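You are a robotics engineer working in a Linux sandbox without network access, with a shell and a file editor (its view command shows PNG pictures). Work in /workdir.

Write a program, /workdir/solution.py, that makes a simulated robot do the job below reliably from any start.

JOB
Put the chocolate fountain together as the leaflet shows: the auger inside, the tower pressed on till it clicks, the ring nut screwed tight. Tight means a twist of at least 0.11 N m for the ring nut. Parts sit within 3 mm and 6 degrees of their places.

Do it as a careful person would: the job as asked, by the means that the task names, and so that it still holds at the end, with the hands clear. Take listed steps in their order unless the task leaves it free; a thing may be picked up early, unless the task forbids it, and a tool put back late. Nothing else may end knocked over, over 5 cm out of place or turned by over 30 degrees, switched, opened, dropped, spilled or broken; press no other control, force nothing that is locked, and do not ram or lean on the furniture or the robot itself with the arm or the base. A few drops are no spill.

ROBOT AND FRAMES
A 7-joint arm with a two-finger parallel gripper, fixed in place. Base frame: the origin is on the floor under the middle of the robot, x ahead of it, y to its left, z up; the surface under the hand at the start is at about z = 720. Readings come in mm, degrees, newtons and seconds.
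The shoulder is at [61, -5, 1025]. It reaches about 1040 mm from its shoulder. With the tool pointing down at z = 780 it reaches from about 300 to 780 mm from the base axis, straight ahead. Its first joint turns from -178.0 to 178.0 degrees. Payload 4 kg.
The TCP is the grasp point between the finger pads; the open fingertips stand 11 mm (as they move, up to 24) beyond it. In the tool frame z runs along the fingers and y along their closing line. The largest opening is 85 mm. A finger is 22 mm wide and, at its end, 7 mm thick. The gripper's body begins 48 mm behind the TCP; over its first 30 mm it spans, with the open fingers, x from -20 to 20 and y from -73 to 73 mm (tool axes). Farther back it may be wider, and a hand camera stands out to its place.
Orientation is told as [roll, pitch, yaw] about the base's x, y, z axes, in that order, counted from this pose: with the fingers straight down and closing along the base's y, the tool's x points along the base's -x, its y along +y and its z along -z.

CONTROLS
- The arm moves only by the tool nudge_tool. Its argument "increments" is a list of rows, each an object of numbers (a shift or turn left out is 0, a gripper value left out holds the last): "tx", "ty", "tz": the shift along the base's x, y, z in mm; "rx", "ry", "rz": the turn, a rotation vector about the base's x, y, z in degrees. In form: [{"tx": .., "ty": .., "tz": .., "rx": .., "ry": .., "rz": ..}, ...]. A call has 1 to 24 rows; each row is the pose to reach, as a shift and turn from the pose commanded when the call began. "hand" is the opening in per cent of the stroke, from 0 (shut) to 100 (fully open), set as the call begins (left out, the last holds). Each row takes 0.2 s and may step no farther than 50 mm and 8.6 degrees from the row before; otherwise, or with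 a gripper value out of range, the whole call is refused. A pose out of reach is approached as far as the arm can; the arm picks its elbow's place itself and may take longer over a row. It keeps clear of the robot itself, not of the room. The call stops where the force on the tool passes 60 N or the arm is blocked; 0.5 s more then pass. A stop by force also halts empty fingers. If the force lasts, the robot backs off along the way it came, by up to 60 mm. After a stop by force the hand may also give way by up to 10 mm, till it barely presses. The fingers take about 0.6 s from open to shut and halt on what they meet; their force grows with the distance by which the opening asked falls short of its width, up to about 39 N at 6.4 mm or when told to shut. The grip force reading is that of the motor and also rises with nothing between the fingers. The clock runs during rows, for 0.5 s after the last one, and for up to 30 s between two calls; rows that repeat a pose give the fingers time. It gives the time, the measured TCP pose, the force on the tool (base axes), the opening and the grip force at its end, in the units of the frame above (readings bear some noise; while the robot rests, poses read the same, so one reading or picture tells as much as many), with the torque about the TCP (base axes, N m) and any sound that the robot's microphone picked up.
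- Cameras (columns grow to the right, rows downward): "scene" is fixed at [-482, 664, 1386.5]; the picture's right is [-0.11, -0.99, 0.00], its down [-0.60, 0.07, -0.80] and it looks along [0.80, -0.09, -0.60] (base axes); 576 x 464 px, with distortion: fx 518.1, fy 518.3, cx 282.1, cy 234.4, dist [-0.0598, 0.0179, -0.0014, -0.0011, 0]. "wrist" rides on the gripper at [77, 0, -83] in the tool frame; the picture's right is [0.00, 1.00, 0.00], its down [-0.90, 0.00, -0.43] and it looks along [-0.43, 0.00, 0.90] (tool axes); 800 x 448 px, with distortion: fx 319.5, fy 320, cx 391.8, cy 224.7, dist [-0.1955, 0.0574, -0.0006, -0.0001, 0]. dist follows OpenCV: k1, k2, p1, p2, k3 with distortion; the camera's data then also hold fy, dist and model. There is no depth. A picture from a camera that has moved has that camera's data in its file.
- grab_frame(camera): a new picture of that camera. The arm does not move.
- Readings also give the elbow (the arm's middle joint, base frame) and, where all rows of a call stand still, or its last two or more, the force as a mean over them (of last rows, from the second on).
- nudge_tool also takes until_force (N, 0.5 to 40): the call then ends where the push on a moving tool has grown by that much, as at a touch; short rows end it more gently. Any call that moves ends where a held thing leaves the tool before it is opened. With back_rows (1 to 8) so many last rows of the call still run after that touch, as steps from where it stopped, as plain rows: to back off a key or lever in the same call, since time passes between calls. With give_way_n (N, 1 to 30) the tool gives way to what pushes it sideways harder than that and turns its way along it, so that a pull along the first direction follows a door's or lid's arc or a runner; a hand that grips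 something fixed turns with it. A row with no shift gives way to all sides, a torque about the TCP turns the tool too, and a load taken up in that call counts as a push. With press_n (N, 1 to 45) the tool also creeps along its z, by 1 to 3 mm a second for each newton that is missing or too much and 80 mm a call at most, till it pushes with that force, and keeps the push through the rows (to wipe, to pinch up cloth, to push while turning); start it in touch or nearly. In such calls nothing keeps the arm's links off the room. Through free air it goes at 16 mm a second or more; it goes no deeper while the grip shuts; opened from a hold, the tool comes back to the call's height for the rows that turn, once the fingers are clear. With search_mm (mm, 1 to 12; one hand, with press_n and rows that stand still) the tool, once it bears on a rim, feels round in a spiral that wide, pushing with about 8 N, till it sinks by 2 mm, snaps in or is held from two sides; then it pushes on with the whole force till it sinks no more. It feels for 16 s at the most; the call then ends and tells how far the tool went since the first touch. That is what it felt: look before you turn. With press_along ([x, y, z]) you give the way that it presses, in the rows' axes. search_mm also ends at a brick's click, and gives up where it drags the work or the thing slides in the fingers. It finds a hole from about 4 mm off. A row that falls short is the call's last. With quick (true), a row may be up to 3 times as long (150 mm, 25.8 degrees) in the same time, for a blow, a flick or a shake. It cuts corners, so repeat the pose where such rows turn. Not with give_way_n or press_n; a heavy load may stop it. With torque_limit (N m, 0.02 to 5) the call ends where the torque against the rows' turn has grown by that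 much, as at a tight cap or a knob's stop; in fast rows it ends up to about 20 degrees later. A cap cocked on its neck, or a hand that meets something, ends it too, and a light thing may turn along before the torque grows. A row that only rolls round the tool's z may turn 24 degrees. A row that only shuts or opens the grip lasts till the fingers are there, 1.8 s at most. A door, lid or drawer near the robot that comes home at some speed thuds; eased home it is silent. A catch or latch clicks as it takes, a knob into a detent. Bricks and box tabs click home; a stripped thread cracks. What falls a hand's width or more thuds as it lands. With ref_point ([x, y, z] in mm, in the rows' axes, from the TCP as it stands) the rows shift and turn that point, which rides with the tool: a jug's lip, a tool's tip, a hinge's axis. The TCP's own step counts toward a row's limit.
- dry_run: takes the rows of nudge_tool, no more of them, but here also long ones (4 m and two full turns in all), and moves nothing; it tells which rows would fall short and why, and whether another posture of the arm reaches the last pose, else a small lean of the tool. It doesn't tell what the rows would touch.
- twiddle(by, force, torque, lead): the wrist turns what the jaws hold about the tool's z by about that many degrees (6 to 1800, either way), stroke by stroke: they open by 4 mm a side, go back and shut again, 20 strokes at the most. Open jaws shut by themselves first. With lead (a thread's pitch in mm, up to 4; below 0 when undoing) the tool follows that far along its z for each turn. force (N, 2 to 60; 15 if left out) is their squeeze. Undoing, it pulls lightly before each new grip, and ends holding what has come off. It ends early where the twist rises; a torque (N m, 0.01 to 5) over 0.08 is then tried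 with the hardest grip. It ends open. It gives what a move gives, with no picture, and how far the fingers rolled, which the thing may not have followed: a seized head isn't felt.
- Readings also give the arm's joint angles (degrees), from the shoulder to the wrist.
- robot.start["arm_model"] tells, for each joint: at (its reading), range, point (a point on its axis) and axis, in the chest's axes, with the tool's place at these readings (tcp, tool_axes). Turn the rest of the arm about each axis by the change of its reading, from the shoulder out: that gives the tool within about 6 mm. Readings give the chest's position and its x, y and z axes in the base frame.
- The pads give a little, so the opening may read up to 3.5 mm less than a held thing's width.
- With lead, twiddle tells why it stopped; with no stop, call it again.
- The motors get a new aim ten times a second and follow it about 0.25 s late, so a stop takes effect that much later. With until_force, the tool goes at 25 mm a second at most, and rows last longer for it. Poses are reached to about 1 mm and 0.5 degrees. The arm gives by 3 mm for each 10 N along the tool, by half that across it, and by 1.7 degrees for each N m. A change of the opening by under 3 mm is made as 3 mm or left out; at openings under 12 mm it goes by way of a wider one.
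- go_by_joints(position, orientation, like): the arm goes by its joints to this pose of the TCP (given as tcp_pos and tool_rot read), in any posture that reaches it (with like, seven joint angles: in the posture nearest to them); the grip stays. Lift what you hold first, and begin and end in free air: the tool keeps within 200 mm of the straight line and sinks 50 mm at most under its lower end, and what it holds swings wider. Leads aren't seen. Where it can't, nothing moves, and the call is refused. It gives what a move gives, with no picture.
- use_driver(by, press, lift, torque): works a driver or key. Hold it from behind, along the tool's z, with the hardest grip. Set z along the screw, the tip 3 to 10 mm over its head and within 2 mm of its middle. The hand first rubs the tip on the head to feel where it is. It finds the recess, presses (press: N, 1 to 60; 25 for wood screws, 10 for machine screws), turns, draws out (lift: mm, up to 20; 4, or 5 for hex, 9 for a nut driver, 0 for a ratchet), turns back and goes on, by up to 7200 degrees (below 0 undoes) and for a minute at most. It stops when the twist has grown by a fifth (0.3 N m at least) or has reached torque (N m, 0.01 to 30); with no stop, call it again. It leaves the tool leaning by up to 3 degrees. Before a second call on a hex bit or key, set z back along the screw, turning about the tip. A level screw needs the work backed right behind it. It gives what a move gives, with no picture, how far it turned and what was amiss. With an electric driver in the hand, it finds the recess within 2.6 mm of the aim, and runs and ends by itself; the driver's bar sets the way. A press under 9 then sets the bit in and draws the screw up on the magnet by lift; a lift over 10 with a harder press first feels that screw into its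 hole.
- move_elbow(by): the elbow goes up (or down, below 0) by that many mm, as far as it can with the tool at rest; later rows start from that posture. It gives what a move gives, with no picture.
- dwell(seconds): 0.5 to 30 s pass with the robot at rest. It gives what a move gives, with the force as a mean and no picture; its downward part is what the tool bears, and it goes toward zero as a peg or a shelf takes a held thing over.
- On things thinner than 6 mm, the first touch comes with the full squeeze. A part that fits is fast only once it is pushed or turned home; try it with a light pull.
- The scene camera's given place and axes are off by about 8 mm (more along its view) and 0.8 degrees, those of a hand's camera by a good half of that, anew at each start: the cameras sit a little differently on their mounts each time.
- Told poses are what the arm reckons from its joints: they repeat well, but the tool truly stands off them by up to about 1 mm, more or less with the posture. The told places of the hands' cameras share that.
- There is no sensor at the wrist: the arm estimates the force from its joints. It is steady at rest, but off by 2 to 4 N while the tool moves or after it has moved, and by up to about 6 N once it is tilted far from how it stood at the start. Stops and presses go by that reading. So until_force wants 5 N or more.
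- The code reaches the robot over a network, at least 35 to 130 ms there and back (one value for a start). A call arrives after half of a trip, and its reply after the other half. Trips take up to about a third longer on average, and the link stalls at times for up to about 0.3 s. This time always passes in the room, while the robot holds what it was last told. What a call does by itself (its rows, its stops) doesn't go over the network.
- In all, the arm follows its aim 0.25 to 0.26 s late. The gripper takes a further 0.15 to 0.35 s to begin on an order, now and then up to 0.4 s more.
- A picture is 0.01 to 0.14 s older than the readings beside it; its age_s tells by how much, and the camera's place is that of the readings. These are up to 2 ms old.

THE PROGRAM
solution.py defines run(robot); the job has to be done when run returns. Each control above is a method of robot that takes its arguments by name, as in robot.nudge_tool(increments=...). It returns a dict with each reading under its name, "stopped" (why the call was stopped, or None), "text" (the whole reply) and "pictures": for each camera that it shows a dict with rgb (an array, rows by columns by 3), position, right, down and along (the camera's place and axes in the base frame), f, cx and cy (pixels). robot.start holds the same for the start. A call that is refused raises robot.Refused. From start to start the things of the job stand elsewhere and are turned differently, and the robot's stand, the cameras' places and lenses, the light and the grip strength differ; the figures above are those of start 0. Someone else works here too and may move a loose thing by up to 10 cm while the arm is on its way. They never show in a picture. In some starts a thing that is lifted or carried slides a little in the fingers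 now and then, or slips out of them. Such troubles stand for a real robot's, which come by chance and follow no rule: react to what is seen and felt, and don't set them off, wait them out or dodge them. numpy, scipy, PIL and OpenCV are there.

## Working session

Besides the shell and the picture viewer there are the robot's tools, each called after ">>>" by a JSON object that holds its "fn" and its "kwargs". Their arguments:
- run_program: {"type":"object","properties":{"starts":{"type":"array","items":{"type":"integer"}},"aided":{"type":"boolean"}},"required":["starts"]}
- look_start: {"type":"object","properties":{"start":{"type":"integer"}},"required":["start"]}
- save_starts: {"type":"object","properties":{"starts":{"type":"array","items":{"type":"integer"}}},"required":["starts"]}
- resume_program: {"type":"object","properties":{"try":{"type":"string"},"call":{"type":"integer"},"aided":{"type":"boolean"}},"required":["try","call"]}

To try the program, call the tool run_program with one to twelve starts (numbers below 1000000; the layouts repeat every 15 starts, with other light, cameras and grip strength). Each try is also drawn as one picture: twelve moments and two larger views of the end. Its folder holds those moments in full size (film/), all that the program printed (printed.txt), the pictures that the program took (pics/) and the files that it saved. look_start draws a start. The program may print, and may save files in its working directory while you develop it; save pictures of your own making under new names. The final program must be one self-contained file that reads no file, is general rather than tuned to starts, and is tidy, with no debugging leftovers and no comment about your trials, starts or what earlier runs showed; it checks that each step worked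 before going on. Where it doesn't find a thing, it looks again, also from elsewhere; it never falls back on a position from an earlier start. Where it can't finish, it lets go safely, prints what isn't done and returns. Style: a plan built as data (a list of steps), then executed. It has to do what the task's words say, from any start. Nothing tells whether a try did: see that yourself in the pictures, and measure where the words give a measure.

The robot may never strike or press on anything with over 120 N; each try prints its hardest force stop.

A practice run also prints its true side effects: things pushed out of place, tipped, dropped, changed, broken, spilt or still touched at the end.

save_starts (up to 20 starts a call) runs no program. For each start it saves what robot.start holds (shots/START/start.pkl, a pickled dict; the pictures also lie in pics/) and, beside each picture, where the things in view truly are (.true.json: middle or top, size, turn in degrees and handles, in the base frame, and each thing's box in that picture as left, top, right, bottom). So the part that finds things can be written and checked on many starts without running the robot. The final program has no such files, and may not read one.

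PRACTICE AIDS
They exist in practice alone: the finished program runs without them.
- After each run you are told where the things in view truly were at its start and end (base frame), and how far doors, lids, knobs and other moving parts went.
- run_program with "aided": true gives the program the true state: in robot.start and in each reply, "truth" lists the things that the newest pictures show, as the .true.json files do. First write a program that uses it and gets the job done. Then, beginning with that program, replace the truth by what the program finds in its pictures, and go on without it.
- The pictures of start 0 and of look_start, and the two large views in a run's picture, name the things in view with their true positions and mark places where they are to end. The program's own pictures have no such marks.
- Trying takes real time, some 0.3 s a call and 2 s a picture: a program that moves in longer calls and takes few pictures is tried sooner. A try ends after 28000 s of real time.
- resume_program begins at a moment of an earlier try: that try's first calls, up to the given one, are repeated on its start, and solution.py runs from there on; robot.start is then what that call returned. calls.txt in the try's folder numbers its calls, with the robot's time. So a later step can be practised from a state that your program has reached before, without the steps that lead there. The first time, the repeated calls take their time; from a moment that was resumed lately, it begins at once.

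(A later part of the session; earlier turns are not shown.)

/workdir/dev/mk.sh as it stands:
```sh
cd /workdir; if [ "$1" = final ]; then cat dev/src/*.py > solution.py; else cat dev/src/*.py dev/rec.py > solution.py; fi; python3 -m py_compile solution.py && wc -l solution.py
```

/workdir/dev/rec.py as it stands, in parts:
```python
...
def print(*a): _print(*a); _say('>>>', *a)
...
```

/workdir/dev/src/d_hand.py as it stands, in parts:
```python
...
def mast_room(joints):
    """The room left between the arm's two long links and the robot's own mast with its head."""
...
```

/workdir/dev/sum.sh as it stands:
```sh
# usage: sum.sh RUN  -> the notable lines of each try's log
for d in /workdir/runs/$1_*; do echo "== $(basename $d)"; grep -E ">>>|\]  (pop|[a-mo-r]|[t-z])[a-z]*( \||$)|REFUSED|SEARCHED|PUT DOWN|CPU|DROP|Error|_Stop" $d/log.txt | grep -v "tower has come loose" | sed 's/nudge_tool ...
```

>>> {"fn": "run_program", "kwargs": {"starts": [3018,3021,2010,2016,2017,2019]}}

```text
start 3018: the program ran to its end; ended at 1053 s after 567 calls; force stops 0; side effects: none; picture: runs/080_start3018/film.png
truly, at the start (base frame, mm): crown middle [-5.0, 730.0, 731.0], turned -94.0 degrees; fountain bowl middle [142.0, 813.0, 745.0], turned -45.0 degrees; auger middle [424.0, 594.0, 787.0], turned -45.0 degrees; large tier middle [445.0, 405.0, 739.0], turned -161.0 degrees; medium tier middle [110.0, 661.0, 739.0], turned -45.0 degrees; small tier middle [269.0, 452.0, 739.0], turned 110.0 degrees; fountain tower middle [507.0, 563.0, 748.0], turned -55.0 degrees; ring nut middle [385.0, 529.0, 737.0], turned 75.0 degrees
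truly, at the end (base frame, mm): crown middle [286.0, 670.0, 912.0], turned -115.0 degrees; fountain bowl middle [286.0, 669.0, 797.0], turned -83.0 degrees; auger middle [286.0, 669.0, 847.0], turned -30.0 degrees; large tier middle [286.0, 670.0, 834.0], turned -41.0 degrees; medium tier middle [286.0, 670.0, 860.0], turned -64.0 degrees; small tier middle [287.0, 670.0, 886.0], turned -20.0 degrees; fountain tower middle [286.0, 669.0, 854.0], turned -174.0 degrees; ring nut middle [286.0, 669.0, 921.0], turned 39.0 degrees; fountain base middle [286.0, 669.0, 763.0], turned -45.0 degrees; chocolate fountain kit board middle [255.0, 637.0, 730.0], turned -45.0 degrees
The fountain is put together.

start 3021: the program ran to its end; ended at 830 s after 452 calls; force stops 0; side effects: none; picture: runs/080_start3021/film.png
truly, at the start (base frame, mm): crown middle [17.0, 585.0, 731.0], turned 138.0 degrees; fountain bowl middle [177.0, 636.0, 745.0], turned -45.0 degrees; auger middle [460.0, 417.0, 787.0], turned -45.0 degrees; large tier middle [397.0, 282.0, 739.0], turned -175.0 degrees; medium tier middle [145.0, 484.0, 739.0], turned -45.0 degrees; small tier middle [212.0, 356.0, 739.0], turned -114.0 degrees; fountain tower middle [607.0, 214.0, 742.0], turned -142.0 degrees; ring nut middle [623.0, 331.0, 735.0], turned 146.0 degrees
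truly, at the end (base frame, mm): crown middle [322.0, 492.0, 912.0], turned 109.0 degrees; fountain bowl middle [322.0, 492.0, 797.0], turned -79.0 degrees; auger middle [322.0, 492.0, 847.0], turned -31.0 degrees; large tier middle [322.0, 492.0, 834.0], turned -170.0 degrees; medium tier middle [322.0, 492.0, 860.0], turned -71.0 degrees; small tier middle [322.0, 492.0, 886.0], turned -89.0 degrees; fountain tower middle [322.0, 492.0, 854.0], turned 165.0 degrees; ring nut middle [322.0, 492.0, 921.0], turned 168.0 degrees; fountain base middle [322.0, 492.0, 763.0], turned -45.0 degrees; chocolate fountain kit board middle [290.0, 460.0, 730.0], turned -45.0 degrees
The fountain is put together.

start 2010: the program ran to its end; ended at 889 s after 533 calls; force stops 0; side effects: none; picture: runs/080_start2010/film.png
truly, at the start (base frame, mm): crown middle [2.0, 691.0, 731.0], turned 21.0 degrees; fountain bowl middle [177.0, 778.0, 745.0], turned -45.0 degrees; auger middle [460.0, 559.0, 787.0], turned -45.0 degrees; large tier middle [421.0, 392.0, 739.0], turned -45.0 degrees; medium tier middle [145.0, 626.0, 739.0], turned -45.0 degrees; small tier middle [265.0, 455.0, 739.0], turned 13.0 degrees; fountain tower middle [544.0, 439.0, 748.0], turned 160.0 degrees; ring nut middle [331.0, 328.0, 734.0], turned -134.0 degrees
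truly, at the end (base frame, mm): crown middle [322.0, 634.0, 912.0], turned -14.0 degrees; fountain bowl middle [322.0, 634.0, 797.0], turned -80.0 degrees; auger middle [322.0, 634.0, 847.0], turned -30.0 degrees; large tier middle [321.0, 634.0, 834.0], turned -53.0 degrees; medium tier middle [322.0, 634.0, 860.0], turned -63.0 degrees; small tier middle [322.0, 634.0, 886.0], turned 75.0 degrees; fountain tower middle [322.0, 634.0, 854.0], turned -108.0 degrees; ring nut middle [322.0, 634.0, 921.0], turned 90.0 degrees; fountain base middle [322.0, 634.0, 763.0], turned -45.0 degrees; chocolate fountain kit board middle [290.0, 601.0, 730.0], turned -45.0 degrees; chocolate fountain leaflet middle [437.0, 834.0, 853.0], turned -44.0 degrees
The fountain is put together.

start 2016: the program ran to its end; ended at 972 s after 555 calls; force stops 0; side effects: none; picture: runs/080_start2016/film.png
truly, at the start (base frame, mm): crown middle [17.0, 585.0, 731.0], turned 138.0 degrees; fountain bowl middle [177.0, 636.0, 745.0], turned -45.0 degrees; auger middle [460.0, 417.0, 787.0], turned -45.0 degrees; large tier middle [397.0, 282.0, 739.0], turned -175.0 degrees; medium tier middle [145.0, 484.0, 739.0], turned -45.0 degrees; small tier middle [212.0, 356.0, 739.0], turned -114.0 degrees; fountain tower middle [607.0, 215.0, 742.0], turned -142.0 degrees; ring nut middle [623.0, 331.0, 735.0], turned 146.0 degrees; fountain base middle [322.0, 491.0, 763.0], turned -45.0 degrees; chocolate fountain kit board middle [290.0, 460.0, 730.0], turned -45.0 degrees
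truly, at the end (base frame, mm): crown middle [322.0, 492.0, 912.0], turned 112.0 degrees; fountain bowl middle [322.0, 491.0, 797.0], turned -79.0 degrees; auger middle [322.0, 492.0, 847.0], turned -30.0 degrees; large tier middle [322.0, 492.0, 834.0], turned -132.0 degrees; medium tier middle [322.0, 492.0, 860.0], turned -47.0 degrees; small tier middle [322.0, 491.0, 886.0], turned -89.0 degrees; fountain tower middle [322.0, 492.0, 854.0], turned 150.0 degrees; ring nut middle [322.0, 492.0, 921.0], turned 172.0 degrees; fountain base middle [322.0, 492.0, 763.0], turned -45.0 degrees; chocolate fountain kit board middle [290.0, 460.0, 730.0], turned -45.0 degrees
put the bowl on the base: the fingers did not shut on the bowl as planned
press the tower on over the auger: the tower has left the fingers
slide the large tier down the tower: the large tier has left the fingers
slide the medium tier down the tower: the medium tier has left the fingers
The fountain is put together.

start 2017: the program ran to its end; ended at 863 s after 495 calls; force stops 0; side effects: none; picture: runs/080_start2017/film.png
truly, at the start (base frame, mm): crown middle [59.0, 618.0, 729.0], turned 78.0 degrees; fountain bowl middle [283.0, 672.0, 745.0], turned -45.0 degrees; auger middle [566.0, 452.0, 787.0], turned -45.0 degrees; large tier middle [554.0, 283.0, 739.0], turned -133.0 degrees; medium tier middle [251.0, 520.0, 739.0], turned -45.0 degrees; small tier middle [391.0, 353.0, 739.0], turned -35.0 degrees; fountain tower middle [656.0, 504.0, 742.0], turned 47.0 degrees; ring nut middle [313.0, 405.0, 737.0], turned -53.0 degrees
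truly, at the end (base frame, mm): crown middle [428.0, 527.0, 912.0], turned 2.0 degrees; fountain bowl middle [427.0, 528.0, 797.0], turned -68.0 degrees; auger middle [428.0, 527.0, 847.0], turned -30.0 degrees; large tier middle [428.0, 527.0, 834.0], turned -30.0 degrees; medium tier middle [428.0, 528.0, 860.0], turned -88.0 degrees; small tier middle [428.0, 527.0, 886.0], turned 10.0 degrees; fountain tower middle [428.0, 527.0, 854.0], turned -49.0 degrees; ring nut middle [428.0, 527.0, 921.0], turned -103.0 degrees; fountain base middle [428.0, 527.0, 763.0], turned -45.0 degrees; chocolate fountain kit board middle [396.0, 495.0, 730.0], turned -45.0 degrees
slide the large tier down the tower: the large tier has left the fingers
The fountain is put together.

start 2019: the program ran to its end; ended at 880 s after 521 calls; force stops 0; side effects: none; picture: runs/080_start2019/film.png
truly, at the start (base frame, mm): crown middle [86.0, 605.0, 731.0], turned 155.0 degrees; fountain bowl middle [248.0, 636.0, 745.0], turned -45.0 degrees; auger middle [530.0, 417.0, 787.0], turned -45.0 degrees; large tier middle [475.0, 204.0, 739.0], turned 12.0 degrees; medium tier middle [216.0, 484.0, 739.0], turned -45.0 degrees; small tier middle [371.0, 322.0, 739.0], turned -45.0 degrees; fountain tower middle [630.0, 376.0, 748.0], turned -54.0 degrees; ring nut middle [239.0, 375.0, 737.0], turned -68.0 degrees; fountain base middle [393.0, 491.0, 763.0], turned -45.0 degrees; chocolate fountain kit board middle [361.0, 460.0, 730.0], turned -45.0 degrees
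truly, at the end (base frame, mm): crown middle [393.0, 491.0, 912.0], turned 127.0 degrees; fountain bowl middle [392.0, 492.0, 797.0], turned -79.0 degrees; auger middle [393.0, 492.0, 847.0], turned -33.0 degrees; large tier middle [393.0, 493.0, 834.0], turned 10.0 degrees; medium tier middle [392.0, 493.0, 860.0], turned -85.0 degrees; small tier middle [392.0, 492.0, 886.0], turned -75.0 degrees; fountain tower middle [393.0, 492.0, 854.0], turned 158.0 degrees; ring nut middle [393.0, 492.0, 921.0], turned -174.0 degrees; fountain base middle [393.0, 492.0, 763.0], turned -45.0 degrees; chocolate fountain kit board middle [361.0, 460.0, 730.0], turned -45.0 degrees
put the crown on: the fingers did not shut on the crown as planned
The fountain is put together.
```

```bash
cd /workdir && sh dev/sum.sh 080 30; for d in runs/080_*; do echo $d $(grep -c "pop" $d/log.txt); done; python3 - <<'EOF'
exec(open('/workdir/dev/load.py').read())
for d in sorted(glob.glob('/workdir/runs/080*/snaps.pkl')):
    log,S=pickle.load(open(d,'rb'))
    Q=[(round(mast_room(np.array(r['joint angles']))),i) for i,(n,kw,r) in enumerate(log) if not isinstance(r,str) and 'joint angles' in r]
    print(d,Q[0],sorted(Q[1:])[:4])
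EOF
```

```text
== 080_start2010
[533 p74 888s] >>> The fountain is put together.
[533 p74 888s] CPU 126 s
== 080_start2016
[41 p10 106s] >>> the fingers did not shut on the bowl as planned
[55 p14 124s] SEARCHED {'bowl': ([205.0, 631.0, 746.0], 0)}
[140 p28 239s] >>> the tower has left the fingers
[154 p32 259s] SEARCHED {'tower': ([606.0, 215.0, 742.0], 94)}
[230 p41 397s] >>> the large tier has left the fingers
[244 p45 422s] SEARCHED {'large tier': ([395.0, 282.0, 741.0], 0)}
[304 p53 526s] >>> the medium tier has left the fingers
[318 p57 550s] SEARCHED {'medium tier': ([144.0, 485.0, 741.0], 0)}
[555 p92 972s] >>> The fountain is put together.
[555 p92 972s] CPU 160 s
== 080_start2017
[190 p30 326s] >>> the large tier has left the fingers
[204 p34 346s] SEARCHED {'large tier': ([555.0, 282.0, 739.0], 0)}
[495 p76 863s] >>> The fountain is put together.
[495 p76 863s] CPU 122 s
== 080_start2019
[285 p47 476s] >>> the fingers did not shut on the crown as planned
[299 p51 493s] SEARCHED {'crown': ([174.0, 557.0, 732.0], 0)}
[521 p76 880s] >>> The fountain is put together.
[521 p76 880s] CPU 118 s
== 080_start3018
[110 p22 209s] PUT DOWN tower [162.3 571.5 757.3]
[134 p28 251s] SEARCHED {'tower': ([205.0, 567.0, 750.0], 95)}
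[146 p30 300s] PUT DOWN tower [344.2 462.7 760.4]
[567 p85 1052s] >>> The fountain is put together.
[567 p85 1052s] CPU 154 s
== 080_start3021
[452 p71 829s] >>> The fountain is put together.
[452 p71 829s] CPU 141 s
runs/080_start2010 2
runs/080_start2016 0
runs/080_start2017 0
runs/080_start2019 2
runs/080_start3018 2
runs/080_start3021 0
/workdir/runs/080_start2010/snaps.pkl (-30, 0) [(-30, 2), (26, 3), (27, 173), (28, 531)]
/workdir/runs/080_start2016/snaps.pkl (100, 0) [(11, 239), (12, 240), (12, 313), (12, 314)]
/workdir/runs/080_start2017/snaps.pkl (-30, 0) [(-30, 2), (27, 3), (40, 493), (40, 494)]
/workdir/runs/080_start2019/snaps.pkl (65, 0) [(23, 300), (36, 11), (37, 10), (40, 295)]
/workdir/runs/080_start3018/snaps.pkl (-31, 0) [(-31, 2), (12, 565), (12, 566), (23, 4)]
/workdir/runs/080_start3021/snaps.pkl (-46, 0) [(-46, 2), (6, 10), (6, 11), (9, 3)]
```

```bash
cd /workdir && cat dev/src/b_shapes.py dev/src/c_vision.py
```

```text
# ---------------------------------------------------------------- the kit

TABLE_Z, BOARD_Z = 720.0, 726.0


class Round:
    """A body of revolution: its half section, and the rims and walls that show as edges.

    A ledge is a rim that shows only from above, a sole one that shows only from below. A bulge is a smooth corner
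    of the section, given with its two neighbours; it shows only as a silhouette.
    """

    CELL, BORDER = 0.5, 30

    def __init__(self, section, rims, walls=(), ledges=(), soles=(), bulges=()):
        self.section = np.array(section, float)
        self.rims, self.walls, self.ledges, self.soles, self.bulges = rims, walls, ledges, soles, bulges
        self.radius, self.height = self.section.max(0)
        self.middle = np.array([0, 0, self.height / 2])
        self.reach = float(np.hypot(self.radius, self.height / 2))
        size = np.array([self.height + 2 * self.BORDER, self.radius + self.BORDER]) / self.CELL
        solid = np.zeros(size.astype(int) + 1, np.uint8)
        corners = np.round((self.section + [0, self.BORDER]) / self.CELL * 16).astype(np.int32)
        cv2.fillPoly(solid, [corners], 1, shift=4)
        outside = cv2.distanceTransform(1 - solid, cv2.DIST_L2, 5)
        inside = cv2.distanceTransform(solid, cv2.DIST_L2, 5)
        self.field = (outside - np.maximum(inside - 1, 0)) * self.CELL
        self.skin = self._skin()

    def _skin(self):
        points = []
        for a, b in zip(self.section, np.roll(self.section, -1, 0)):
            count = int(np.linalg.norm(b - a) / 9) + 1
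            for r, z in a + (b - a) * (np.arange(count) / count)[:, None]:
                points.append(r * self._around(int(r * 0.3) + 10) + z * UP)
        return np.vstack(points)

    @staticmethod
    def _around(count):
        angles = (np.arange(count) + 0.5) * 2 * np.pi / count
        return np.c_[np.cos(angles), np.sin(angles), np.zeros(count)]

    def distance(self, points):
        """Signed distance from the surface, for points in the part's own frame."""
        r, z = np.hypot(points[..., 0], points[..., 1]), points[..., 2]
        near_r = np.minimum(r, self.radius + self.BORDER - 1)
        near_z = np.clip(z, -self.BORDER, self.height + self.BORDER - 1)
        rows, columns = (near_z + self.BORDER) / self.CELL + 0.5, near_r / self.CELL + 0.5
        return self.field[rows.astype(int), columns.astype(int)] + np.hypot(r - near_r, z - near_z)

    def plainness(self, eye):
        """How much of its outline shows as edges, compared with a smooth part."""
        return 1.0

    def edges(self, eye, spacing):
        """Points on the rims and on the walls' outlines as seen from eye, with their tangents."""
        points, tangents = [], []
        ledges = [(r, z) for r, z in self.ledges if eye[2] - z > 0.35 * np.hypot(eye[0], eye[1])]
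        for r, z in self.rims + ledges + [(r, z) for r, z in self.soles if eye[2] < z]:
            around = self._around(int(np.clip(2 * np.pi * r / spacing, 14, 240 / spacing)))
            points.append(r * around + z * UP)
            tangents.append(np.cross(UP, around))
        for (r0, z0), (r, z), (r1, z1) in self.bulges:
            around = self._around(int(240 / spacing))
            out, up = around @ eye - r, eye[2] - z
            around = around[(out * (z - z0) > up * (r - r0)) != (out * (z1 - z) > up * (r1 - r))]
            points.append(r * around + z * UP)
            tangents.append(np.cross(UP, around))
        for r0, z0, r1, z1 in self.walls:
            cosine = (r0 + (r1 - r0) * (eye[2] - z0) / (z1 - z0)) / (np.hypot(eye[0], eye[1]) + 1e-6)
            count = int(abs(z1 - z0) / spacing) + 1
            for side in (-1, 1) if abs(cosine) < 0.97 else ():
                out = spin(bearing(eye) + side * np.degrees(np.arccos(cosine)))[:, 0]
                a, b = r0 * out + z0 * UP, r1 * out + z1 * UP
                points.append(a + (b - a) * ((np.arange(count) + 0.5) / count)[:, None])
                tangents.append(np.tile(unit(b - a), (count, 1)))
        return np.vstack(points), np.vstack(tangents)

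    def hides(self, points, eye):
        """Which of the points this body hides from eye."""
        rays = unit(eye - points)
        nearest = ((self.middle - points) * rays).sum(1)
        crossing = np.linalg.norm(points + nearest[:, None] * rays - self.middle, axis=1) < self.reach
        hidden = np.zeros(len(points), bool)
        if crossing.any():
            depths = np.maximum(nearest[crossing, None] + steps_within(self.reach, 1.6), 1.0)
            along = points[crossing, None] + depths[..., None] * rays[crossing, None]
            hidden[crossing] = self.distance(along).min(1) < -0.3
        return hidden


class Auger(Round):
    """A rod with a flight round it. Along its length it shows its envelope, from the side its core and the flight."""

    PITCH, FLIGHT, RIMS = 16.0, (22, 117), [(6.2, 122), (10.5, 17), (10.5, 0)]

    def __init__(self):
        envelope = [(4, 0), (10.5, 0), (10.5, 122), (0, 122), (0, 15), (4, 15)]
        super().__init__(envelope, self.RIMS, [(10.6, 0, 10.6, 108)])
        self.core = Round([(0, 0), (10.5, 0), (10.5, 17), (6.2, 17), (6.2, 122), (0, 122)], self.RIMS,
                          [(10.5, 0, 10.5, 17), (6.3, 17, 6.3, 122)])

    def shows_side(self, eye):
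        return 58 < angle_between(eye - self.middle, UP) < 122

    def plainness(self, eye):
        return 0.7 if self.shows_side(eye) else 0.87

    def screwed(self, angle):
        """The move that leaves the flight where it is."""
        return Pose(angle / 360 * self.PITCH * UP, spin(angle))

    def flight(self, angles):
        """The points on the flight's rim at these angles, with their tangents."""
        lead, angles = self.PITCH / (2 * np.pi), np.radians(angles)
        angles = angles[(self.FLIGHT[0] < lead * angles) & (lead * angles < self.FLIGHT[1])]
        around = self.radius * np.c_[np.cos(angles), np.sin(angles), np.zeros(len(angles))]
        return around + np.outer(lead * angles, UP), unit(np.cross(UP, around) + lead * UP)

    def side(self, eye, spacing):
        return zip(self.core.edges(eye, spacing), self.flight(np.arange(0, 2880, np.degrees(spacing / self.radius))))

    def edges(self, eye, spacing):
        return map(np.vstack, self.side(eye, spacing)) if self.shows_side(eye) else super().edges(eye, spacing)

    def hides(self, points, eye):
        return self.core.hides(points, eye) if self.shows_side(eye) else super().hides(points, eye)


class RoughAuger(Auger):
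    """The auger for a rough search. From the side it is a row of stripes with no edge across it between them."""

    def side(self, eye, spacing):
        points, tangents = self.flight(bearing(eye) + grid((-23, 0, 23), range(0, 2880, 360)).sum(1))
        return (points, points + self.PITCH / 2 * UP), (tangents, np.tile(UP, (len(points), 1)))


class Block:
    """A convex body between two four-cornered faces, with the lines that show on it as edges."""

    def __init__(self, near, far, lines=(), spacing=5.0):
        self.corners = np.array([near, far], float).reshape(2, 2, 2, 3)
        flat = self.corners.reshape(-1, 3)
        self.planes = np.unique(ConvexHull(flat).equations.round(5), axis=0)
        self.lines = np.array(lines, float)
        self.middle = flat.mean(0)
        self.reach = float(np.linalg.norm(flat - self.middle, axis=1).max())
        lengths = [np.linalg.norm(np.diff(self.corners, axis=k), axis=-1).max() for k in range(3)]
        shares = grid(*[np.linspace(0, 1, int(length / spacing) + 2) for length in lengths])
        shares = shares[(shares % 1 == 0).any(1)]
        self.skin = np.einsum("ni,nj,nk,ijkd->nd", *[np.c_[1 - share, share] for share in shares.T], self.corners)

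    def distance(self, points):
        return (points @ self.planes[:, :3].T + self.planes[:, 3]).max(-1)

    def edges(self, eye, spacing):
        points, tangents = [], []
        for a, b in self.lines:
            count = int(np.linalg.norm(b - a) / (3 * spacing)) + 1
            points.append(a + (b - a) * ((np.arange(count) + 0.5) / count)[:, None])
            tangents.append(np.tile(unit(b - a), (count, 1)))
        return np.vstack(points), np.vstack(tangents)

    def hides(self, points, eye):
        here = points @ self.planes[:, :3].T + self.planes[:, 3] + 0.3
        there = eye @ self.planes[:, :3].T + self.planes[:, 3] + 0.3
        crossing = here / np.where(here == there, -1e-9, here - there)
        enters = np.where(there < here, crossing, 0).max(1)
        leaves = np.where(there < here, 1, crossing).min(1)
        return np.maximum(enters, 0) < np.minimum(leaves, 1)


def face(x0, x1, y0, y1, z):
    return [(x0, y0, z), (x0, y1, z), (x1, y0, z), (x1, y1, z)]


def border(corners):
    return [(corners[i], corners[j]) for i, j in ((0, 1), (1, 3), (3, 2), (2, 0))]


def leaflet_shape():
    """A card that leans back on its stand. The origin is under the middle of its front edge."""
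    def on_card(across, up):
        return up * np.sin(np.radians(30)), across, up * np.cos(np.radians(30))

    back, _, top = on_card(0, 305)
    card = [on_card(across, up) for up in (0, 305) for across in (-210, 210)]
    return Block(face(0, 193, -210, 210, 0), face(back, back + 3, -210, 210, top), border(card), 30)


def tier_shape(radius, bore):
    collar, bend = bore + 3.75, 0.75 * radius
    section = [(bore, 13), (bend - 1, 8), (radius - 2, 0), (radius, 2), (bend, 11), (collar, 17), (collar, 27),
               (bore, 27)]
    rims = [(bore, 27), (collar, 27), (bend, 11), (radius, 2), (bore + 0.2, 13)]
    return Round(section, rims, soles=[(radius - 2, 0)])


BOARD_TOP = face(-150, 150, -320, 320, 0)
HOUSING = [(64, 0), (69.9, 6), (70.6, 10), (64, 44), (62.8, 49), (60.6, 52), (20.3, 52)]
TOWER_STEPS = [(25.5, 0, 6), (23.3, 6, 52), (21.3, 52, 78), (19.3, 78, 104), (17.3, 104, 126), (15.2, 126, 146)]

SHAPES = {
    "base": Round([(0, 0)] + HOUSING + [(20.3, 59.5), (19.5, 60), (3.5, 60), (3.5, 74), (0, 74)], [(20.5, 59.5)],
                  [HOUSING[2] + HOUSING[3]], bulges=[HOUSING[i - 1:i + 2] for i in (1, 3, 4, 5)]),
    "bowl": Round([(21.3, 0), (64, 0), (88, 26.5), (88, 38), (85, 38), (85, 28), (63.2, 3), (21.3, 3)],
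                  [(88, 38), (84.8, 38), (84.8, 28.2), (63.2, 3), (21, 3)]),
    "auger": Auger(),
    "rough auger": RoughAuger(),
    "tower": Round([(12, 8), (20.5, 6), (22, 0)] + [(r, z) for r, *ends in TOWER_STEPS for z in ends] + [(12, 146)],
                   [(25.5, 0), (15.2, 146), (12, 146)], [(r, z0, r, z1) for r, z0, z1 in TOWER_STEPS],
                   [(r, z) for r, _, z in TOWER_STEPS[:-1]]),
    "large tier": tier_shape(66, 21.75),
    "medium tier": tier_shape(53, 19.75),
    "small tier": tier_shape(41, 17.75),
    "crown": Round([(16, 0), (27, 0), (28.5, 4), (28.5, 10), (25.5, 10), (24.5, 3), (16, 3)],
                   [(16, 3), (25.5, 10), (28.5, 10)]),
    "ring nut": Round([(16, 0), (20, 0), (20, 22), (16, 22)], [(20, 22), (16, 22), (20, 0), (16, 0)],
                      [(20, 0, 20, 22)]),
    "peg": Round([(0, 0), (10, 0), (10, 14), (0, 14)], [(10, 14)]),
    "pin": Round([(0, 0), (3, 0), (3, 12), (0, 12)], [(3, 12)]),
    "board": Block(face(-150, 150, -320, 320, -6), BOARD_TOP, border(BOARD_TOP), 100),
    "leaflet": leaflet_shape(),
}


# ---------------------------------------------------------------- pictures

def sample(image, pixels):
    """The image's values at these pixels; zero outside of it."""
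    flat = pixels.reshape(-1, 2).astype(np.float32)
    padded = np.pad(flat, ((0, 1024 - len(flat) % 1024), (0, 0))).reshape(-1, 1024, 2)
    values = cv2.remap(image, padded, None, cv2.INTER_LINEAR)
    return values.reshape((-1,) + image.shape[2:])[:len(flat)].reshape(pixels.shape[:-1] + image.shape[2:])


def doubled(normals):
    """A direction without its sign, as the vector of twice its angle."""
    return np.stack([normals[..., 0] ** 2 - normals[..., 1] ** 2, 2 * normals[..., 0] * normals[..., 1]], -1)


class View:
    """A picture, its camera, and the colours and edges in it. Covers are the parts of the hand in view."""

    def __init__(self, picture, mount=Pose(), covers=()):
        axes = np.array([picture["right"], picture["down"], picture["along"]]).T
        self.told = Pose(picture["position"], Rotation.from_matrix(axes).as_matrix())
        self.covers = list(covers)
        self.place(mount, np.zeros(3))
        self.focal = float(picture["f"]), float(picture["fy"])
        self.centre = float(picture["cx"]), float(picture["cy"])
        self.distortion = [float(value) for value in picture["dist"]]
        self.size = np.array(picture["rgb"].shape[1::-1])
        red, green, blue = np.moveaxis(np.log(picture["rgb"].astype(np.float32) + 20), 2, 0)
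        light = 0.35 * red + 0.5 * green + 0.15 * blue
        self.pinkness = cv2.GaussianBlur(red + blue - 2 * green, None, 1.0)
        self.green = cv2.GaussianBlur(green - red, None, 2.0) > 0.25
        self.edges = self._edges(np.dstack([light, 2.5 * (red - green), 0.8 * (green - blue)]))
        strength = np.linalg.norm(self.edges, axis=2, keepdims=True)
        self.faint = float(max(3.5 * np.percentile(strength, 35), 0.025))
        self.outline = cv2.resize(self.edges * strength / (strength ** 2 + self.faint ** 2), tuple(self.size),
                                  interpolation=cv2.INTER_AREA)

    def place(self, mount, drift):
        """Corrects the camera's told pose by how it sits on its mount, and by the arm's error at this posture."""
        self.mount, self.drift, self.camera = mount, drift, (self.told @ mount).shifted(drift)

    @staticmethod
    def _edges(channels):
        """At twice the resolution: each edge's doubled normal, as long as the edge is strong."""
        large = cv2.GaussianBlur(cv2.resize(channels, None, fx=2, fy=2, interpolation=cv2.INTER_CUBIC), None, 1.0)
        large[..., 1:] = cv2.GaussianBlur(large[..., 1:], None, 1.2)
        slopes = np.stack([cv2.Scharr(large, -1, *order, scale=1 / 16) for order in ((1, 0), (0, 1))], -1)
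        tensor = doubled(slopes).sum(2)
        return tensor / np.sqrt(np.linalg.norm(tensor, axis=2, keepdims=True) + 1e-9)

    def project(self, points, shifts=None):
        """The pixels of these points; with shifts, one set of them for each shift."""
        local = np.moveaxis(self.camera.inner(points), -1, 0)
        if shifts is not None:
            local = np.float32(local)[:, None] + np.float32(shifts @ self.camera.R).T[..., None]
        x, y = local[:2] / np.maximum(local[2], 1.0)
        k1, k2, p1, p2, k3 = self.distortion
        rr = np.minimum(x * x + y * y, 3.5)
        scale = 1 + rr * (k1 + rr * (k2 + rr * k3)) + 2 * (p1 * y + p2 * x)
        return np.stack([self.centre[0] + self.focal[0] * (x * scale + p2 * rr),
                         self.centre[1] + self.focal[1] * (y * scale + p1 * rr)], -1)

    def wiped(self, bodies, blur):
        """A copy of the view for a rough search: its outline is softer, and blank where no part can be.

        That is on the hand, on these bodies and on anything green.
        """
        blank = self.green.astype(np.uint8)
        for shape, pose in bodies + self.covers:
            points = pose.outer(shape.skin)
            points = points[self.camera.inner(points)[:, 2] > 10]
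            if len(points):
                cv2.fillConvexPoly(blank, cv2.convexHull(self.project(points).round().astype(np.int32)), 1)
        view = self.softened(blur, cv2.dilate(blank, np.ones((7, 7)))[..., None] == 0)
        view.covers = []
        return view

    def unexplained(self, world):
        """A copy of the view without the edges that the world's bodies account for."""
        known = np.zeros_like(self.outline)
        for name, pose in world.items():
            points, normals, _ = self.trace(SHAPES[name], pose, bodies_of(world, [name]), 2)
            for pixel, direction in zip(self.project(points).round().astype(int).tolist(), doubled(normals).tolist()):
                cv2.circle(known, pixel, 2, direction, -1)
        view = copy(self)
        view.outline = self.outline * ((unit(self.outline) * known).sum(2, keepdims=True) < 0.7)
        return view

    def softened(self, blur, kept=True):
        view = copy(self)
        view.outline = cv2.GaussianBlur(self.outline * kept, None, blur)
        return view

    def sees(self, points, bodies=()):
        """Which of the points are in the picture, and hidden neither by the hand nor by the bodies."""
        pixels = self.project(points)
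        seen = (pixels > 3).all(1) & (pixels < self.size - 4).all(1) & (self.camera.inner(points)[:, 2] > 20)
        for shape, pose in list(bodies) + self.covers:
            if seen.any():
                seen[seen] = ~shape.hides(pose.inner(points[seen]), pose.inner(self.camera.p))
        return seen

    def trace(self, shape, pose, bodies, pixels_apart):
        """The visible points of a body's edges, their normals in the picture, and their share of its outline."""
        eye = pose.inner(self.camera.p)
        spacing = max(pixels_apart * np.linalg.norm(eye - shape.middle) / self.focal[0], 1.0)
        points, tangents = shape.edges(eye, spacing)
        facing = ~shape.hides(points, eye)
        points, tangents = pose.outer(points[facing]), tangents[facing] @ pose.R.T
        seen = self.sees(points, bodies)
        points, tangents = points[seen], tangents[seen]
        along = unit(self.project(points + 0.1 * tangents) - self.project(points))
        return points, np.c_[along[:, 1], -along[:, 0]], seen.sum() / max(len(seen), 1)

    def snap(self, pixels, normals, reach):
        """How far along its normal the likeliest edge lies from each pixel, and how clear that edge is."""
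        offsets = steps_within(1.5 * reach + 0.5, 0.25)
        lines = pixels[:, None] + offsets[:, None] * normals[:, None]
        edges = sample(self.edges, 2 * lines + 0.5)
        length = np.linalg.norm(edges, axis=2) + 1e-9
        profile = length * np.maximum((edges * doubled(normals)[:, None]).sum(2) / length, 0) ** 3
        before, here, after = profile[:, :-2], profile[:, 1:-1], profile[:, 2:]
        clarity = np.where((here > before) & (here >= after), here ** 2 / (here ** 2 + self.faint ** 2), 0)
        best = np.arange(len(pixels)), (clarity * here ** 0.3 * np.exp(-0.5 * (offsets[1:-1] / reach) ** 2)).argmax(1)
        vertex = (after - before)[best] / (2 * (2 * here - before - after)[best] + 1e-9)
        return offsets[1:-1][best[1]] + 0.25 * np.clip(vertex, -1, 1), clarity[best]


def bodies_of(world, without=()):
    return [(SHAPES[name], pose) for name, pose in world.items() if name not in without]


def scan(name, pose, shifts, views, world):
    """How well the pictures' edges follow the body's outline at each of these shifts from the pose."""
    total, weight = np.zeros(len(shifts)), 0.3
    for view in views:
        points, normals, share = view.trace(SHAPES[name], pose, bodies_of(world, [name]), 5)
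        if share > 0.2:
            found = sample(view.outline, view.project(points, shifts)).reshape(len(shifts), -1)
            total += share * found @ np.float32(doubled(normals)).ravel() / len(points)
            weight += share
    return total / weight


def support(name, pose, views, world):
    """The share of the body's visible outline that lies on edges, and how much of the outline is in view."""
    total = weight = 0.0
    for view in views:
        points, normals, share = view.trace(SHAPES[name], pose, bodies_of(world, [name]), 3)
        if share > 0.1:
            offsets, clarity = view.snap(view.project(points), normals, 1.0)
            expected = SHAPES[name].plainness(pose.inner(view.camera.p))
            total += share * np.mean(clarity * np.exp(-0.5 * (offsets / 0.8) ** 2)) / expected
            weight += share
    return total / max(weight, 1e-6), weight


def fit(world, slacks, views, reach=2.5, axes=np.eye(3), drift=0.0, remount=False):
    """Moves the bodies named in slacks onto the pictures' edges, and returns the world with their new poses.

    A slack tells how far a body may be off: three shifts along the axes, then three turns about them.
    With drift, each camera may be off by about so much too; with remount, so may their common mount.
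    """
    world, names = dict(world), list(slacks)
    first_view, first_mount = 6 * len(names), 6 * len(names) + 3 * len(views)
    slack = np.r_[np.ravel([slacks[name] for name in names]), [drift] * 3 * len(views),
                  remount * np.repeat([5, 0.7], 3)] + 1e-4
    moved = np.r_[np.zeros(first_view), np.ravel([view.drift for view in views]) * (drift > 0), np.zeros(6)]
    for width in np.geomspace(reach, 0.8, 5):
        rows, misses, weights = [np.zeros((0, len(slack)))], [[]], [[]]
        for (i, name), (k, view) in product(enumerate(names), enumerate(views)):
            pose, camera = world[name], view.camera
            points, normals, share = view.trace(SHAPES[name], pose, bodies_of(world, [name]), 3)
            if share < 0.05:
                continue
            pixels = view.project(points)
            offsets, clarity = view.snap(pixels, normals, width)
            slope = np.einsum("dpc,pc->pd", view.project(points + 0.1 * np.eye(3)[:, None]) - pixels, normals) / 0.1
            row = np.zeros((len(points), len(slack)))
            row[:, 6 * i:6 * i + 3] = slope @ axes
            row[:, 6 * i + 3:6 * i + 6] = np.radians(np.cross(points - pose.outer(SHAPES[name].middle), slope)) @ axes
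            row[:, first_view + 3 * k:first_view + 3 * k + 3] = -slope
            row[:, first_mount:] = -np.c_[slope @ camera.R, np.radians(np.cross(points - camera.p, slope)) @ camera.R]
            rows.append(row)
            misses.append(offsets)
            weights.append(clarity)
        rows, misses, weights = np.vstack(rows), np.concatenate(misses), np.concatenate(weights)
        step = np.zeros(len(slack))
        for scale in np.array([1, 0.7, 0.5, 0.5]) * width:
            weighted = rows.T * (weights / (1 + ((rows @ step - misses) / scale) ** 2) ** 2)
            step = np.linalg.solve(weighted @ rows + np.diag(slack ** -2), weighted @ misses - moved * slack ** -2)
        moved += step
        for name, change in zip(names, step[:first_view].reshape(-1, 6)):
            middle = world[name].outer(SHAPES[name].middle)
            world[name] = world[name].turned(turn(axes @ change[3:]), middle).shifted(axes @ change[:3])
        for view, change in zip(views, step[first_view:first_mount].reshape(-1, 3)):
            view.place(view.mount @ Pose(step[-6:-3], turn(step[-3:])), view.drift + change)
    return world
```

```bash
cd /workdir && cat dev/src/f_find.py; sh dev/mk.sh final; awk 'length>120' solution.py; python3 -m pyflakes solution.py 2>&1 | head; grep -nE "open\(|pickle|truth|debug|DEBUG|start [0-9]" solution.py
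```

```text
# ---------------------------------------------------------------- finding the kit

BASE_ON_BOARD = Pose([45, 0, 0])
PEGS_ON_BOARD = {"pin": Pose([90, -150, 0]), "peg": Pose([85, -255, 0])}
FLAT, LOOSE, SNUG, FIXED = (20, 20, 0, 0, 0, 5), (6, 6, 3, 8, 8, 8), (1.5, 1.5, 1.5, 3, 3, 0), (0,) * 6
GLIMPSED, FOUND, CLEAR = 0.35, 0.45, 0.65
FIXTURES = {"board", "leaflet", "pin", "peg"}
TILE, TABLE_FRONT = 60, -188


def peaks(scores, places, apart, count):
    """The indices of the best scores whose places lie apart."""
    scores, found = np.array(scores, float), []
    while len(found) < count and np.isfinite(scores).any():
        found.append(int(scores.argmax()))
        scores[np.linalg.norm(places - places[found[-1]], axis=1) < apart] = -np.inf
    return found


def find_board(view):
    """The rough pose of the pink board that has the red base on it, or None."""
    xs, ys = np.arange(-500, 1000, 8), np.arange(-1000, 1000, 8)
    places, plain = grid(xs, ys, [BOARD_Z]), np.median(view.pinkness)
    red = (sample(view.pinkness, view.project(places + 26 * UP)) > plain + 0.65) & view.sees(places + 26 * UP)
    filled = cv2.GaussianBlur(red.reshape(len(xs), len(ys)).astype(np.float32), None, 5).ravel()
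    pinkness = np.clip(view.pinkness, plain - 0.4, plain + 0.4)
    rim, _ = SHAPES["board"].edges(None, 6)
    shifts = grid(steps_within(30, 6), steps_within(30, 6), [0])[:, None]
    best, best_contrast = None, 0.12
    for index, heading in product([i for i in peaks(filled, places, 100, 5) if filled[i] > 0.4], range(0, 360, 3)):
        board = Pose(places[index], spin(heading)) @ BASE_ON_BOARD.inverse()
        lines = board.outer(rim * [0.93, 0.97, 1]), board.outer(rim * [1.07, 1.03, 1])
        seen = view.sees(lines[0]) & view.sees(lines[1])
        inside, outside = (sample(pinkness, view.project(line[seen] + shifts)) for line in lines)
        contrast = (inside - outside).sum(1) / max(seen.sum(), len(rim) / 2)
        if contrast.max() > best_contrast:
            best, best_contrast = board.shifted(shifts[contrast.argmax(), 0]), contrast.max()
    return best


def square(reach, step):
    return grid(steps_within(reach, step), steps_within(reach, step), [0])


def best_of(name, poses, shifts, views, world):
    """The best match among all of these poses at all of these shifts."""
    scores = np.array([scan(name, pose, shifts, views, world) for pose in poses])
    which, shift = np.unravel_index(scores.argmax(), scores.shape)
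    return poses[which].shifted(shifts[shift])


def find_fixtures(board, views):
    """The base, the board with its pegs and the leaflet, from the board's rough pose; or None."""
    base = board @ BASE_ON_BOARD
    facing = [view for view in views if view.trace(SHAPES["base"], base, [], 5)[2] > 0.4]
    for view in facing:
        view.place(view.mount, base.p - best_of("base", [base], square(60, 1.5), [view], {}).p)
    world = fit({"base": base}, {"base": FIXED}, facing, drift=40)
    world = fit(world, {"base": FLAT}, views, drift=0.3, remount=True)
    if support("base", world["base"], views, world)[0] < FOUND:
        return None
    boards = [Pose(world["base"].p, spin(angle) @ board.R) @ BASE_ON_BOARD.inverse() for angle in steps_within(9, 0.4)]
    world["board"] = best_of("board", boards, square(2, 1), views, world)
    world = fit(world, {"base": FLAT, "board": FLAT}, views, drift=0.3, remount=True)
    return {**world, **{name: world["board"] @ place for name, place in PEGS_ON_BOARD.items()}}


def find_leaflet(views, world):
    behind = world["board"] @ Pose([250, 0, TABLE_Z - BOARD_Z])
    guess = best_of("leaflet", [behind @ Pose(R=spin(angle)) for angle in steps_within(24, 1.5)],
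                    grid(steps_within(80, 3), steps_within(130, 4), [0]) @ behind.R.T, views[:2], world)
    return fit({**world, "leaflet": guess}, {"leaflet": FLAT}, views, reach=4)["leaflet"]


def resting(name, axes):
    """The part with these axes, its lowest point at the origin's height and its middle over the origin."""
    shape = SHAPES[name]
    lowest = (shape.section @ [-np.hypot(*axes[2, :2]), axes[2, 2]]).min()
    return Pose(-lowest * UP - axes @ shape.middle * [1, 1, 0], axes)


def rests(name):
    """The ways in which a part can rest on a level surface, in groups, the usual ones first."""
    def lying(tilt, step):
        return [resting(name, spin(heading) @ spin(tilt, 1)) for heading in range(0, 360, step)]

    standing, inverted = lying(0, 360), lying(180, 360)
    return {"tower": [lying(94, 5), standing + inverted], "auger": [standing, lying(90, 6)],
            "ring nut": [standing, lying(90, 15)]}.get(name, [standing, inverted])


def attitudes(name):
    """The part leaning every way. The ring nut's two ends are alike."""
    step, most = np.degrees(9 / SHAPES[name].reach), 90 if name == "ring nut" else 180
    return [resting(name, spin(heading) @ spin(tilt, 1)) for tilt in np.linspace(0, most, int(most / step) + 2)
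            for heading in np.linspace(0, 360, int(360 * np.sin(np.radians(tilt)) / step) + 2)[1:]]


class Ground:
    """What a part comes to rest on: the table, the board and, as a map of their heights, the named bodies."""

    CELL, SIZE = 2.0, 1200

    def __init__(self, world, names=()):
        self.board, self.map = world["board"], np.zeros((self.SIZE, self.SIZE), np.float32)
        self.corner = self.board.p - self.CELL * self.SIZE / 2
        for name in names:
            shape, pose = SHAPES[name], world[name]
            points = grid(*[steps_within(shape.reach, self.CELL)] * 3) + pose.outer(shape.middle)
            points = points[shape.distance(pose.inner(points)) < 0.5]
            columns, rows, _ = ((points - self.corner) / self.CELL).round().astype(int).clip(0, self.SIZE - 1).T
            np.maximum.at(self.map, (rows, columns), points[:, 2])

    def landings(self, skin, places):
        """The places at the heights where a part with this skin lands. Off the board's edge it sinks to the table."""
        outside = (np.abs(self.board.inner(places)[:, :2]) - BOARD_TOP[-1][:2]).max(1)
        heights = sample(self.map, (skin + places[:, None] - self.corner)[..., :2] / self.CELL) - skin[:, 2]
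        return np.c_[places[:, :2], np.maximum(heights.max(1), np.interp(outside, [0, 20], [BOARD_Z, TABLE_Z]))]


def tiles_by_clutter(views, world, span):
    """Squares of the table out to span from the board's middle, those first that show most that isn't known yet."""
    tiles = world["board"].outer(grid(np.arange(-170, 340, TILE), steps_within(span, TILE), [0]))
    points = (tiles[:, None] + square(24, 12) + 10 * UP).reshape(-1, 3)
    seen = np.array([view.sees(points, bodies_of(world)) for view in views]).reshape(len(views), len(tiles), -1)
    outlines = [view.wiped(bodies_of(world, ["board", "pin"]), 0.9).outline for view in views]
    clutter = [sample(cv2.GaussianBlur(np.linalg.norm(outline, axis=2), None, 5), view.project(points))
               for view, outline in zip(views, outlines)]
    clutter = (np.reshape(clutter, seen.shape) * seen).sum(0) / (seen.sum(0) + 0.5)
    clutter *= world["board"].inner(points)[:, 0].reshape(clutter.shape) > -160
    return tiles[np.argsort(-np.sort(clutter)[:, -4:].mean(1))]


def leanings(name, pose, count=2):
    """The pose, and the part leant a little to all sides about its middle."""
    middle, step = pose.outer(SHAPES[name].middle), np.degrees(2.2 / SHAPES[name].reach)
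    return [pose.turned(turn(pose.R @ lean), middle) for lean in square(count, 1) * step]


def above_ground(name, pose, board):
    """The pose, raised where the part would reach into the board or the table."""
    skin = pose.outer(SHAPES[name].skin)
    over_board = (np.abs(board.inner(skin)[:, :2]) < np.subtract(BOARD_TOP[-1][:2], 4)).all(1)
    return pose.shifted(max((np.where(over_board, BOARD_Z, TABLE_Z) - skin[:, 2]).max() - 1, 0) * UP)


def refined(name, guess, views, world):
    """The guess fitted to the pictures, and how sure it is that the part is there."""
    views = sorted(views, key=lambda view: -view.trace(SHAPES[name], guess, bodies_of(world, [name]), 5)[2]
                   / np.linalg.norm(view.camera.p - guess.p))
    shifts = grid(steps_within(6, 1), steps_within(6, 1), (-2.5, 0, 2.5))
    guess = best_of(name, leanings(name, guess), shifts, views[:3], world)
    if name == "auger" and guess.tilt > 45:
        screwed = [guess @ SHAPES[name].screwed(angle) for angle in steps_within(1080, 20)]
        guess = best_of(name, screwed, np.zeros((1, 3)), views[:3], world)
    pose = fit({**world, name: guess}, {name: LOOSE}, views)[name]
    share, in_view = support(name, pose, views, world)
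    return above_ground(name, pose, world["board"]), share * min(in_view / 0.5, 1)


def located(name, pose, view, world, slack, reach, leans=2):
    """The part's pose near the given one in a single picture, and the share of its outline that is found there.

    Where the given pose doesn't fit well, the part is sought within reach of it. A slack that allows no turn
    about z is meant along the part's own axes.
    """
    def fitted(start):
        found = fit({**world, name: start}, {name: slack}, [view], reach=3.5, axes=axes)[name]
        return found, support(name, found, [view], world)[0]

    axes = np.eye(3) if slack[5] else pose.R
    best, best_share = fitted(pose)
    if best_share < CLEAR:
        sight = pose.outer(SHAPES[name].middle) - view.camera.p
        step = 3 * np.linalg.norm(sight) / view.focal[0]
        depths = steps_within(reach, step * np.linalg.norm(sight) / SHAPES[name].reach) if slack[2] else [0]
        shifts = grid(steps_within(reach, step), steps_within(reach, step), depths)
        shifts = shifts @ (swing(UP, sight) if slack[2] else axes).T
        poses, soft = leanings(name, pose, leans), view.softened(1.5)
        scores = np.array([scan(name, start, shifts, [soft], world) for start in poses])
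        for which in np.argsort(-scores.max(1))[:3]:
            found, share = fitted(poses[which].shifted(shifts[scores[which].argmax()]))
            if share > best_share + 0.04:
                best, best_share = found, share
    return best, best_share


def best_on_tiles(name, poses, tiles, step, ground, rough_views, views, world):
    """The likeliest of these poses anywhere on the tiles, found in the rough views, and how sure it is."""
    shape, spots, guesses, scores = SHAPES[name], square(TILE / 2, step) @ world["board"].R.T, [], []
    sketch = "rough auger" if name == "auger" else name
    for tile in tiles:
        points = ground.landings(np.zeros((1, 3)), tile + square(24, 12)) + 10 * UP
        worth = [view.sees(points, bodies_of(world)).mean() ** 2 / np.linalg.norm(view.camera.p - tile)
                 for view in views]
        nearest = [rough_views[index] for index in np.argsort(worth)[-3:]]
        for pose in poses:
            places = ground.landings(pose.outer(shape.skin[::3]), tile + spots)
            middle = np.median(places, axis=0)
            matches = scan(sketch, pose.shifted(middle), places - middle, nearest, {})
            guesses.append(pose.shifted(places[matches.argmax()]))
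            scores.append(matches.max())
    finds = [(0.0, None, 0.0)]
    marks = np.array([np.r_[guess.outer(shape.middle), guess.axis * shape.reach] for guess in guesses])
    for index in set(peaks(scores, marks, 15, 8) + peaks(scores, marks[:, :3], 50, 6)):
        if scores[index] > 0.45 * max(scores):
            pose, share = refined(name, guesses[index], views, world)
            on_table = world["board"].inner(pose.outer(shape.middle))[0] > TABLE_FRONT
            if on_table and distance_of(pose.outer(shape.skin), world, FIXTURES) > -5:
                finds.append((2 * share + scores[index], pose, min(share, share + scores[index] - 0.25)))
    return max(finds, key=lambda find: find[0])[1:]


def find_resting(name, views, world, span=480):
    """The part's likeliest pose on the level, out to span from the board's middle, and how sure it is."""
    tiles, ground, finds = tiles_by_clutter(views, world, span), Ground(world), []
    rough_views = [view.wiped(bodies_of(world, ["board", "pin"]), 0.9) for view in views]
    for poses in rests(name):
        count = max(900 // len(poses), len(tiles) // 9)
        finds.append(best_on_tiles(name, poses, tiles[:count], 2.5, ground, rough_views, views, world))
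        if finds[-1][1] > FOUND:
            break
    return max(finds, key=lambda find: find[1])


def find_leaning(name, views, world):
    """The part's likeliest pose where it has fallen on the fountain or against something, and how sure it is."""
    board, tiles = world["board"], tiles_by_clutter(views, world, 480)
    tiles = np.vstack([tiles[board.inner(tiles)[:, 0] > -150][:8], world["base"].p + square(TILE, TILE) @ board.R.T])
    ground = Ground(world, set(world) - FIXTURES)
    rough_views = [view.unexplained(world).wiped([], 2.0) for view in views]
    return best_on_tiles(name, attitudes(name), tiles, 4, ground, rough_views, views, world)
2002 solution.py
python3.13: No module named pyflakes
```

```bash
cd /workdir && sh dev/mk.sh final && cp solution.py dev/final_081.py && cp -r dev/src dev/src_081
```

```text
2002 solution.py
```

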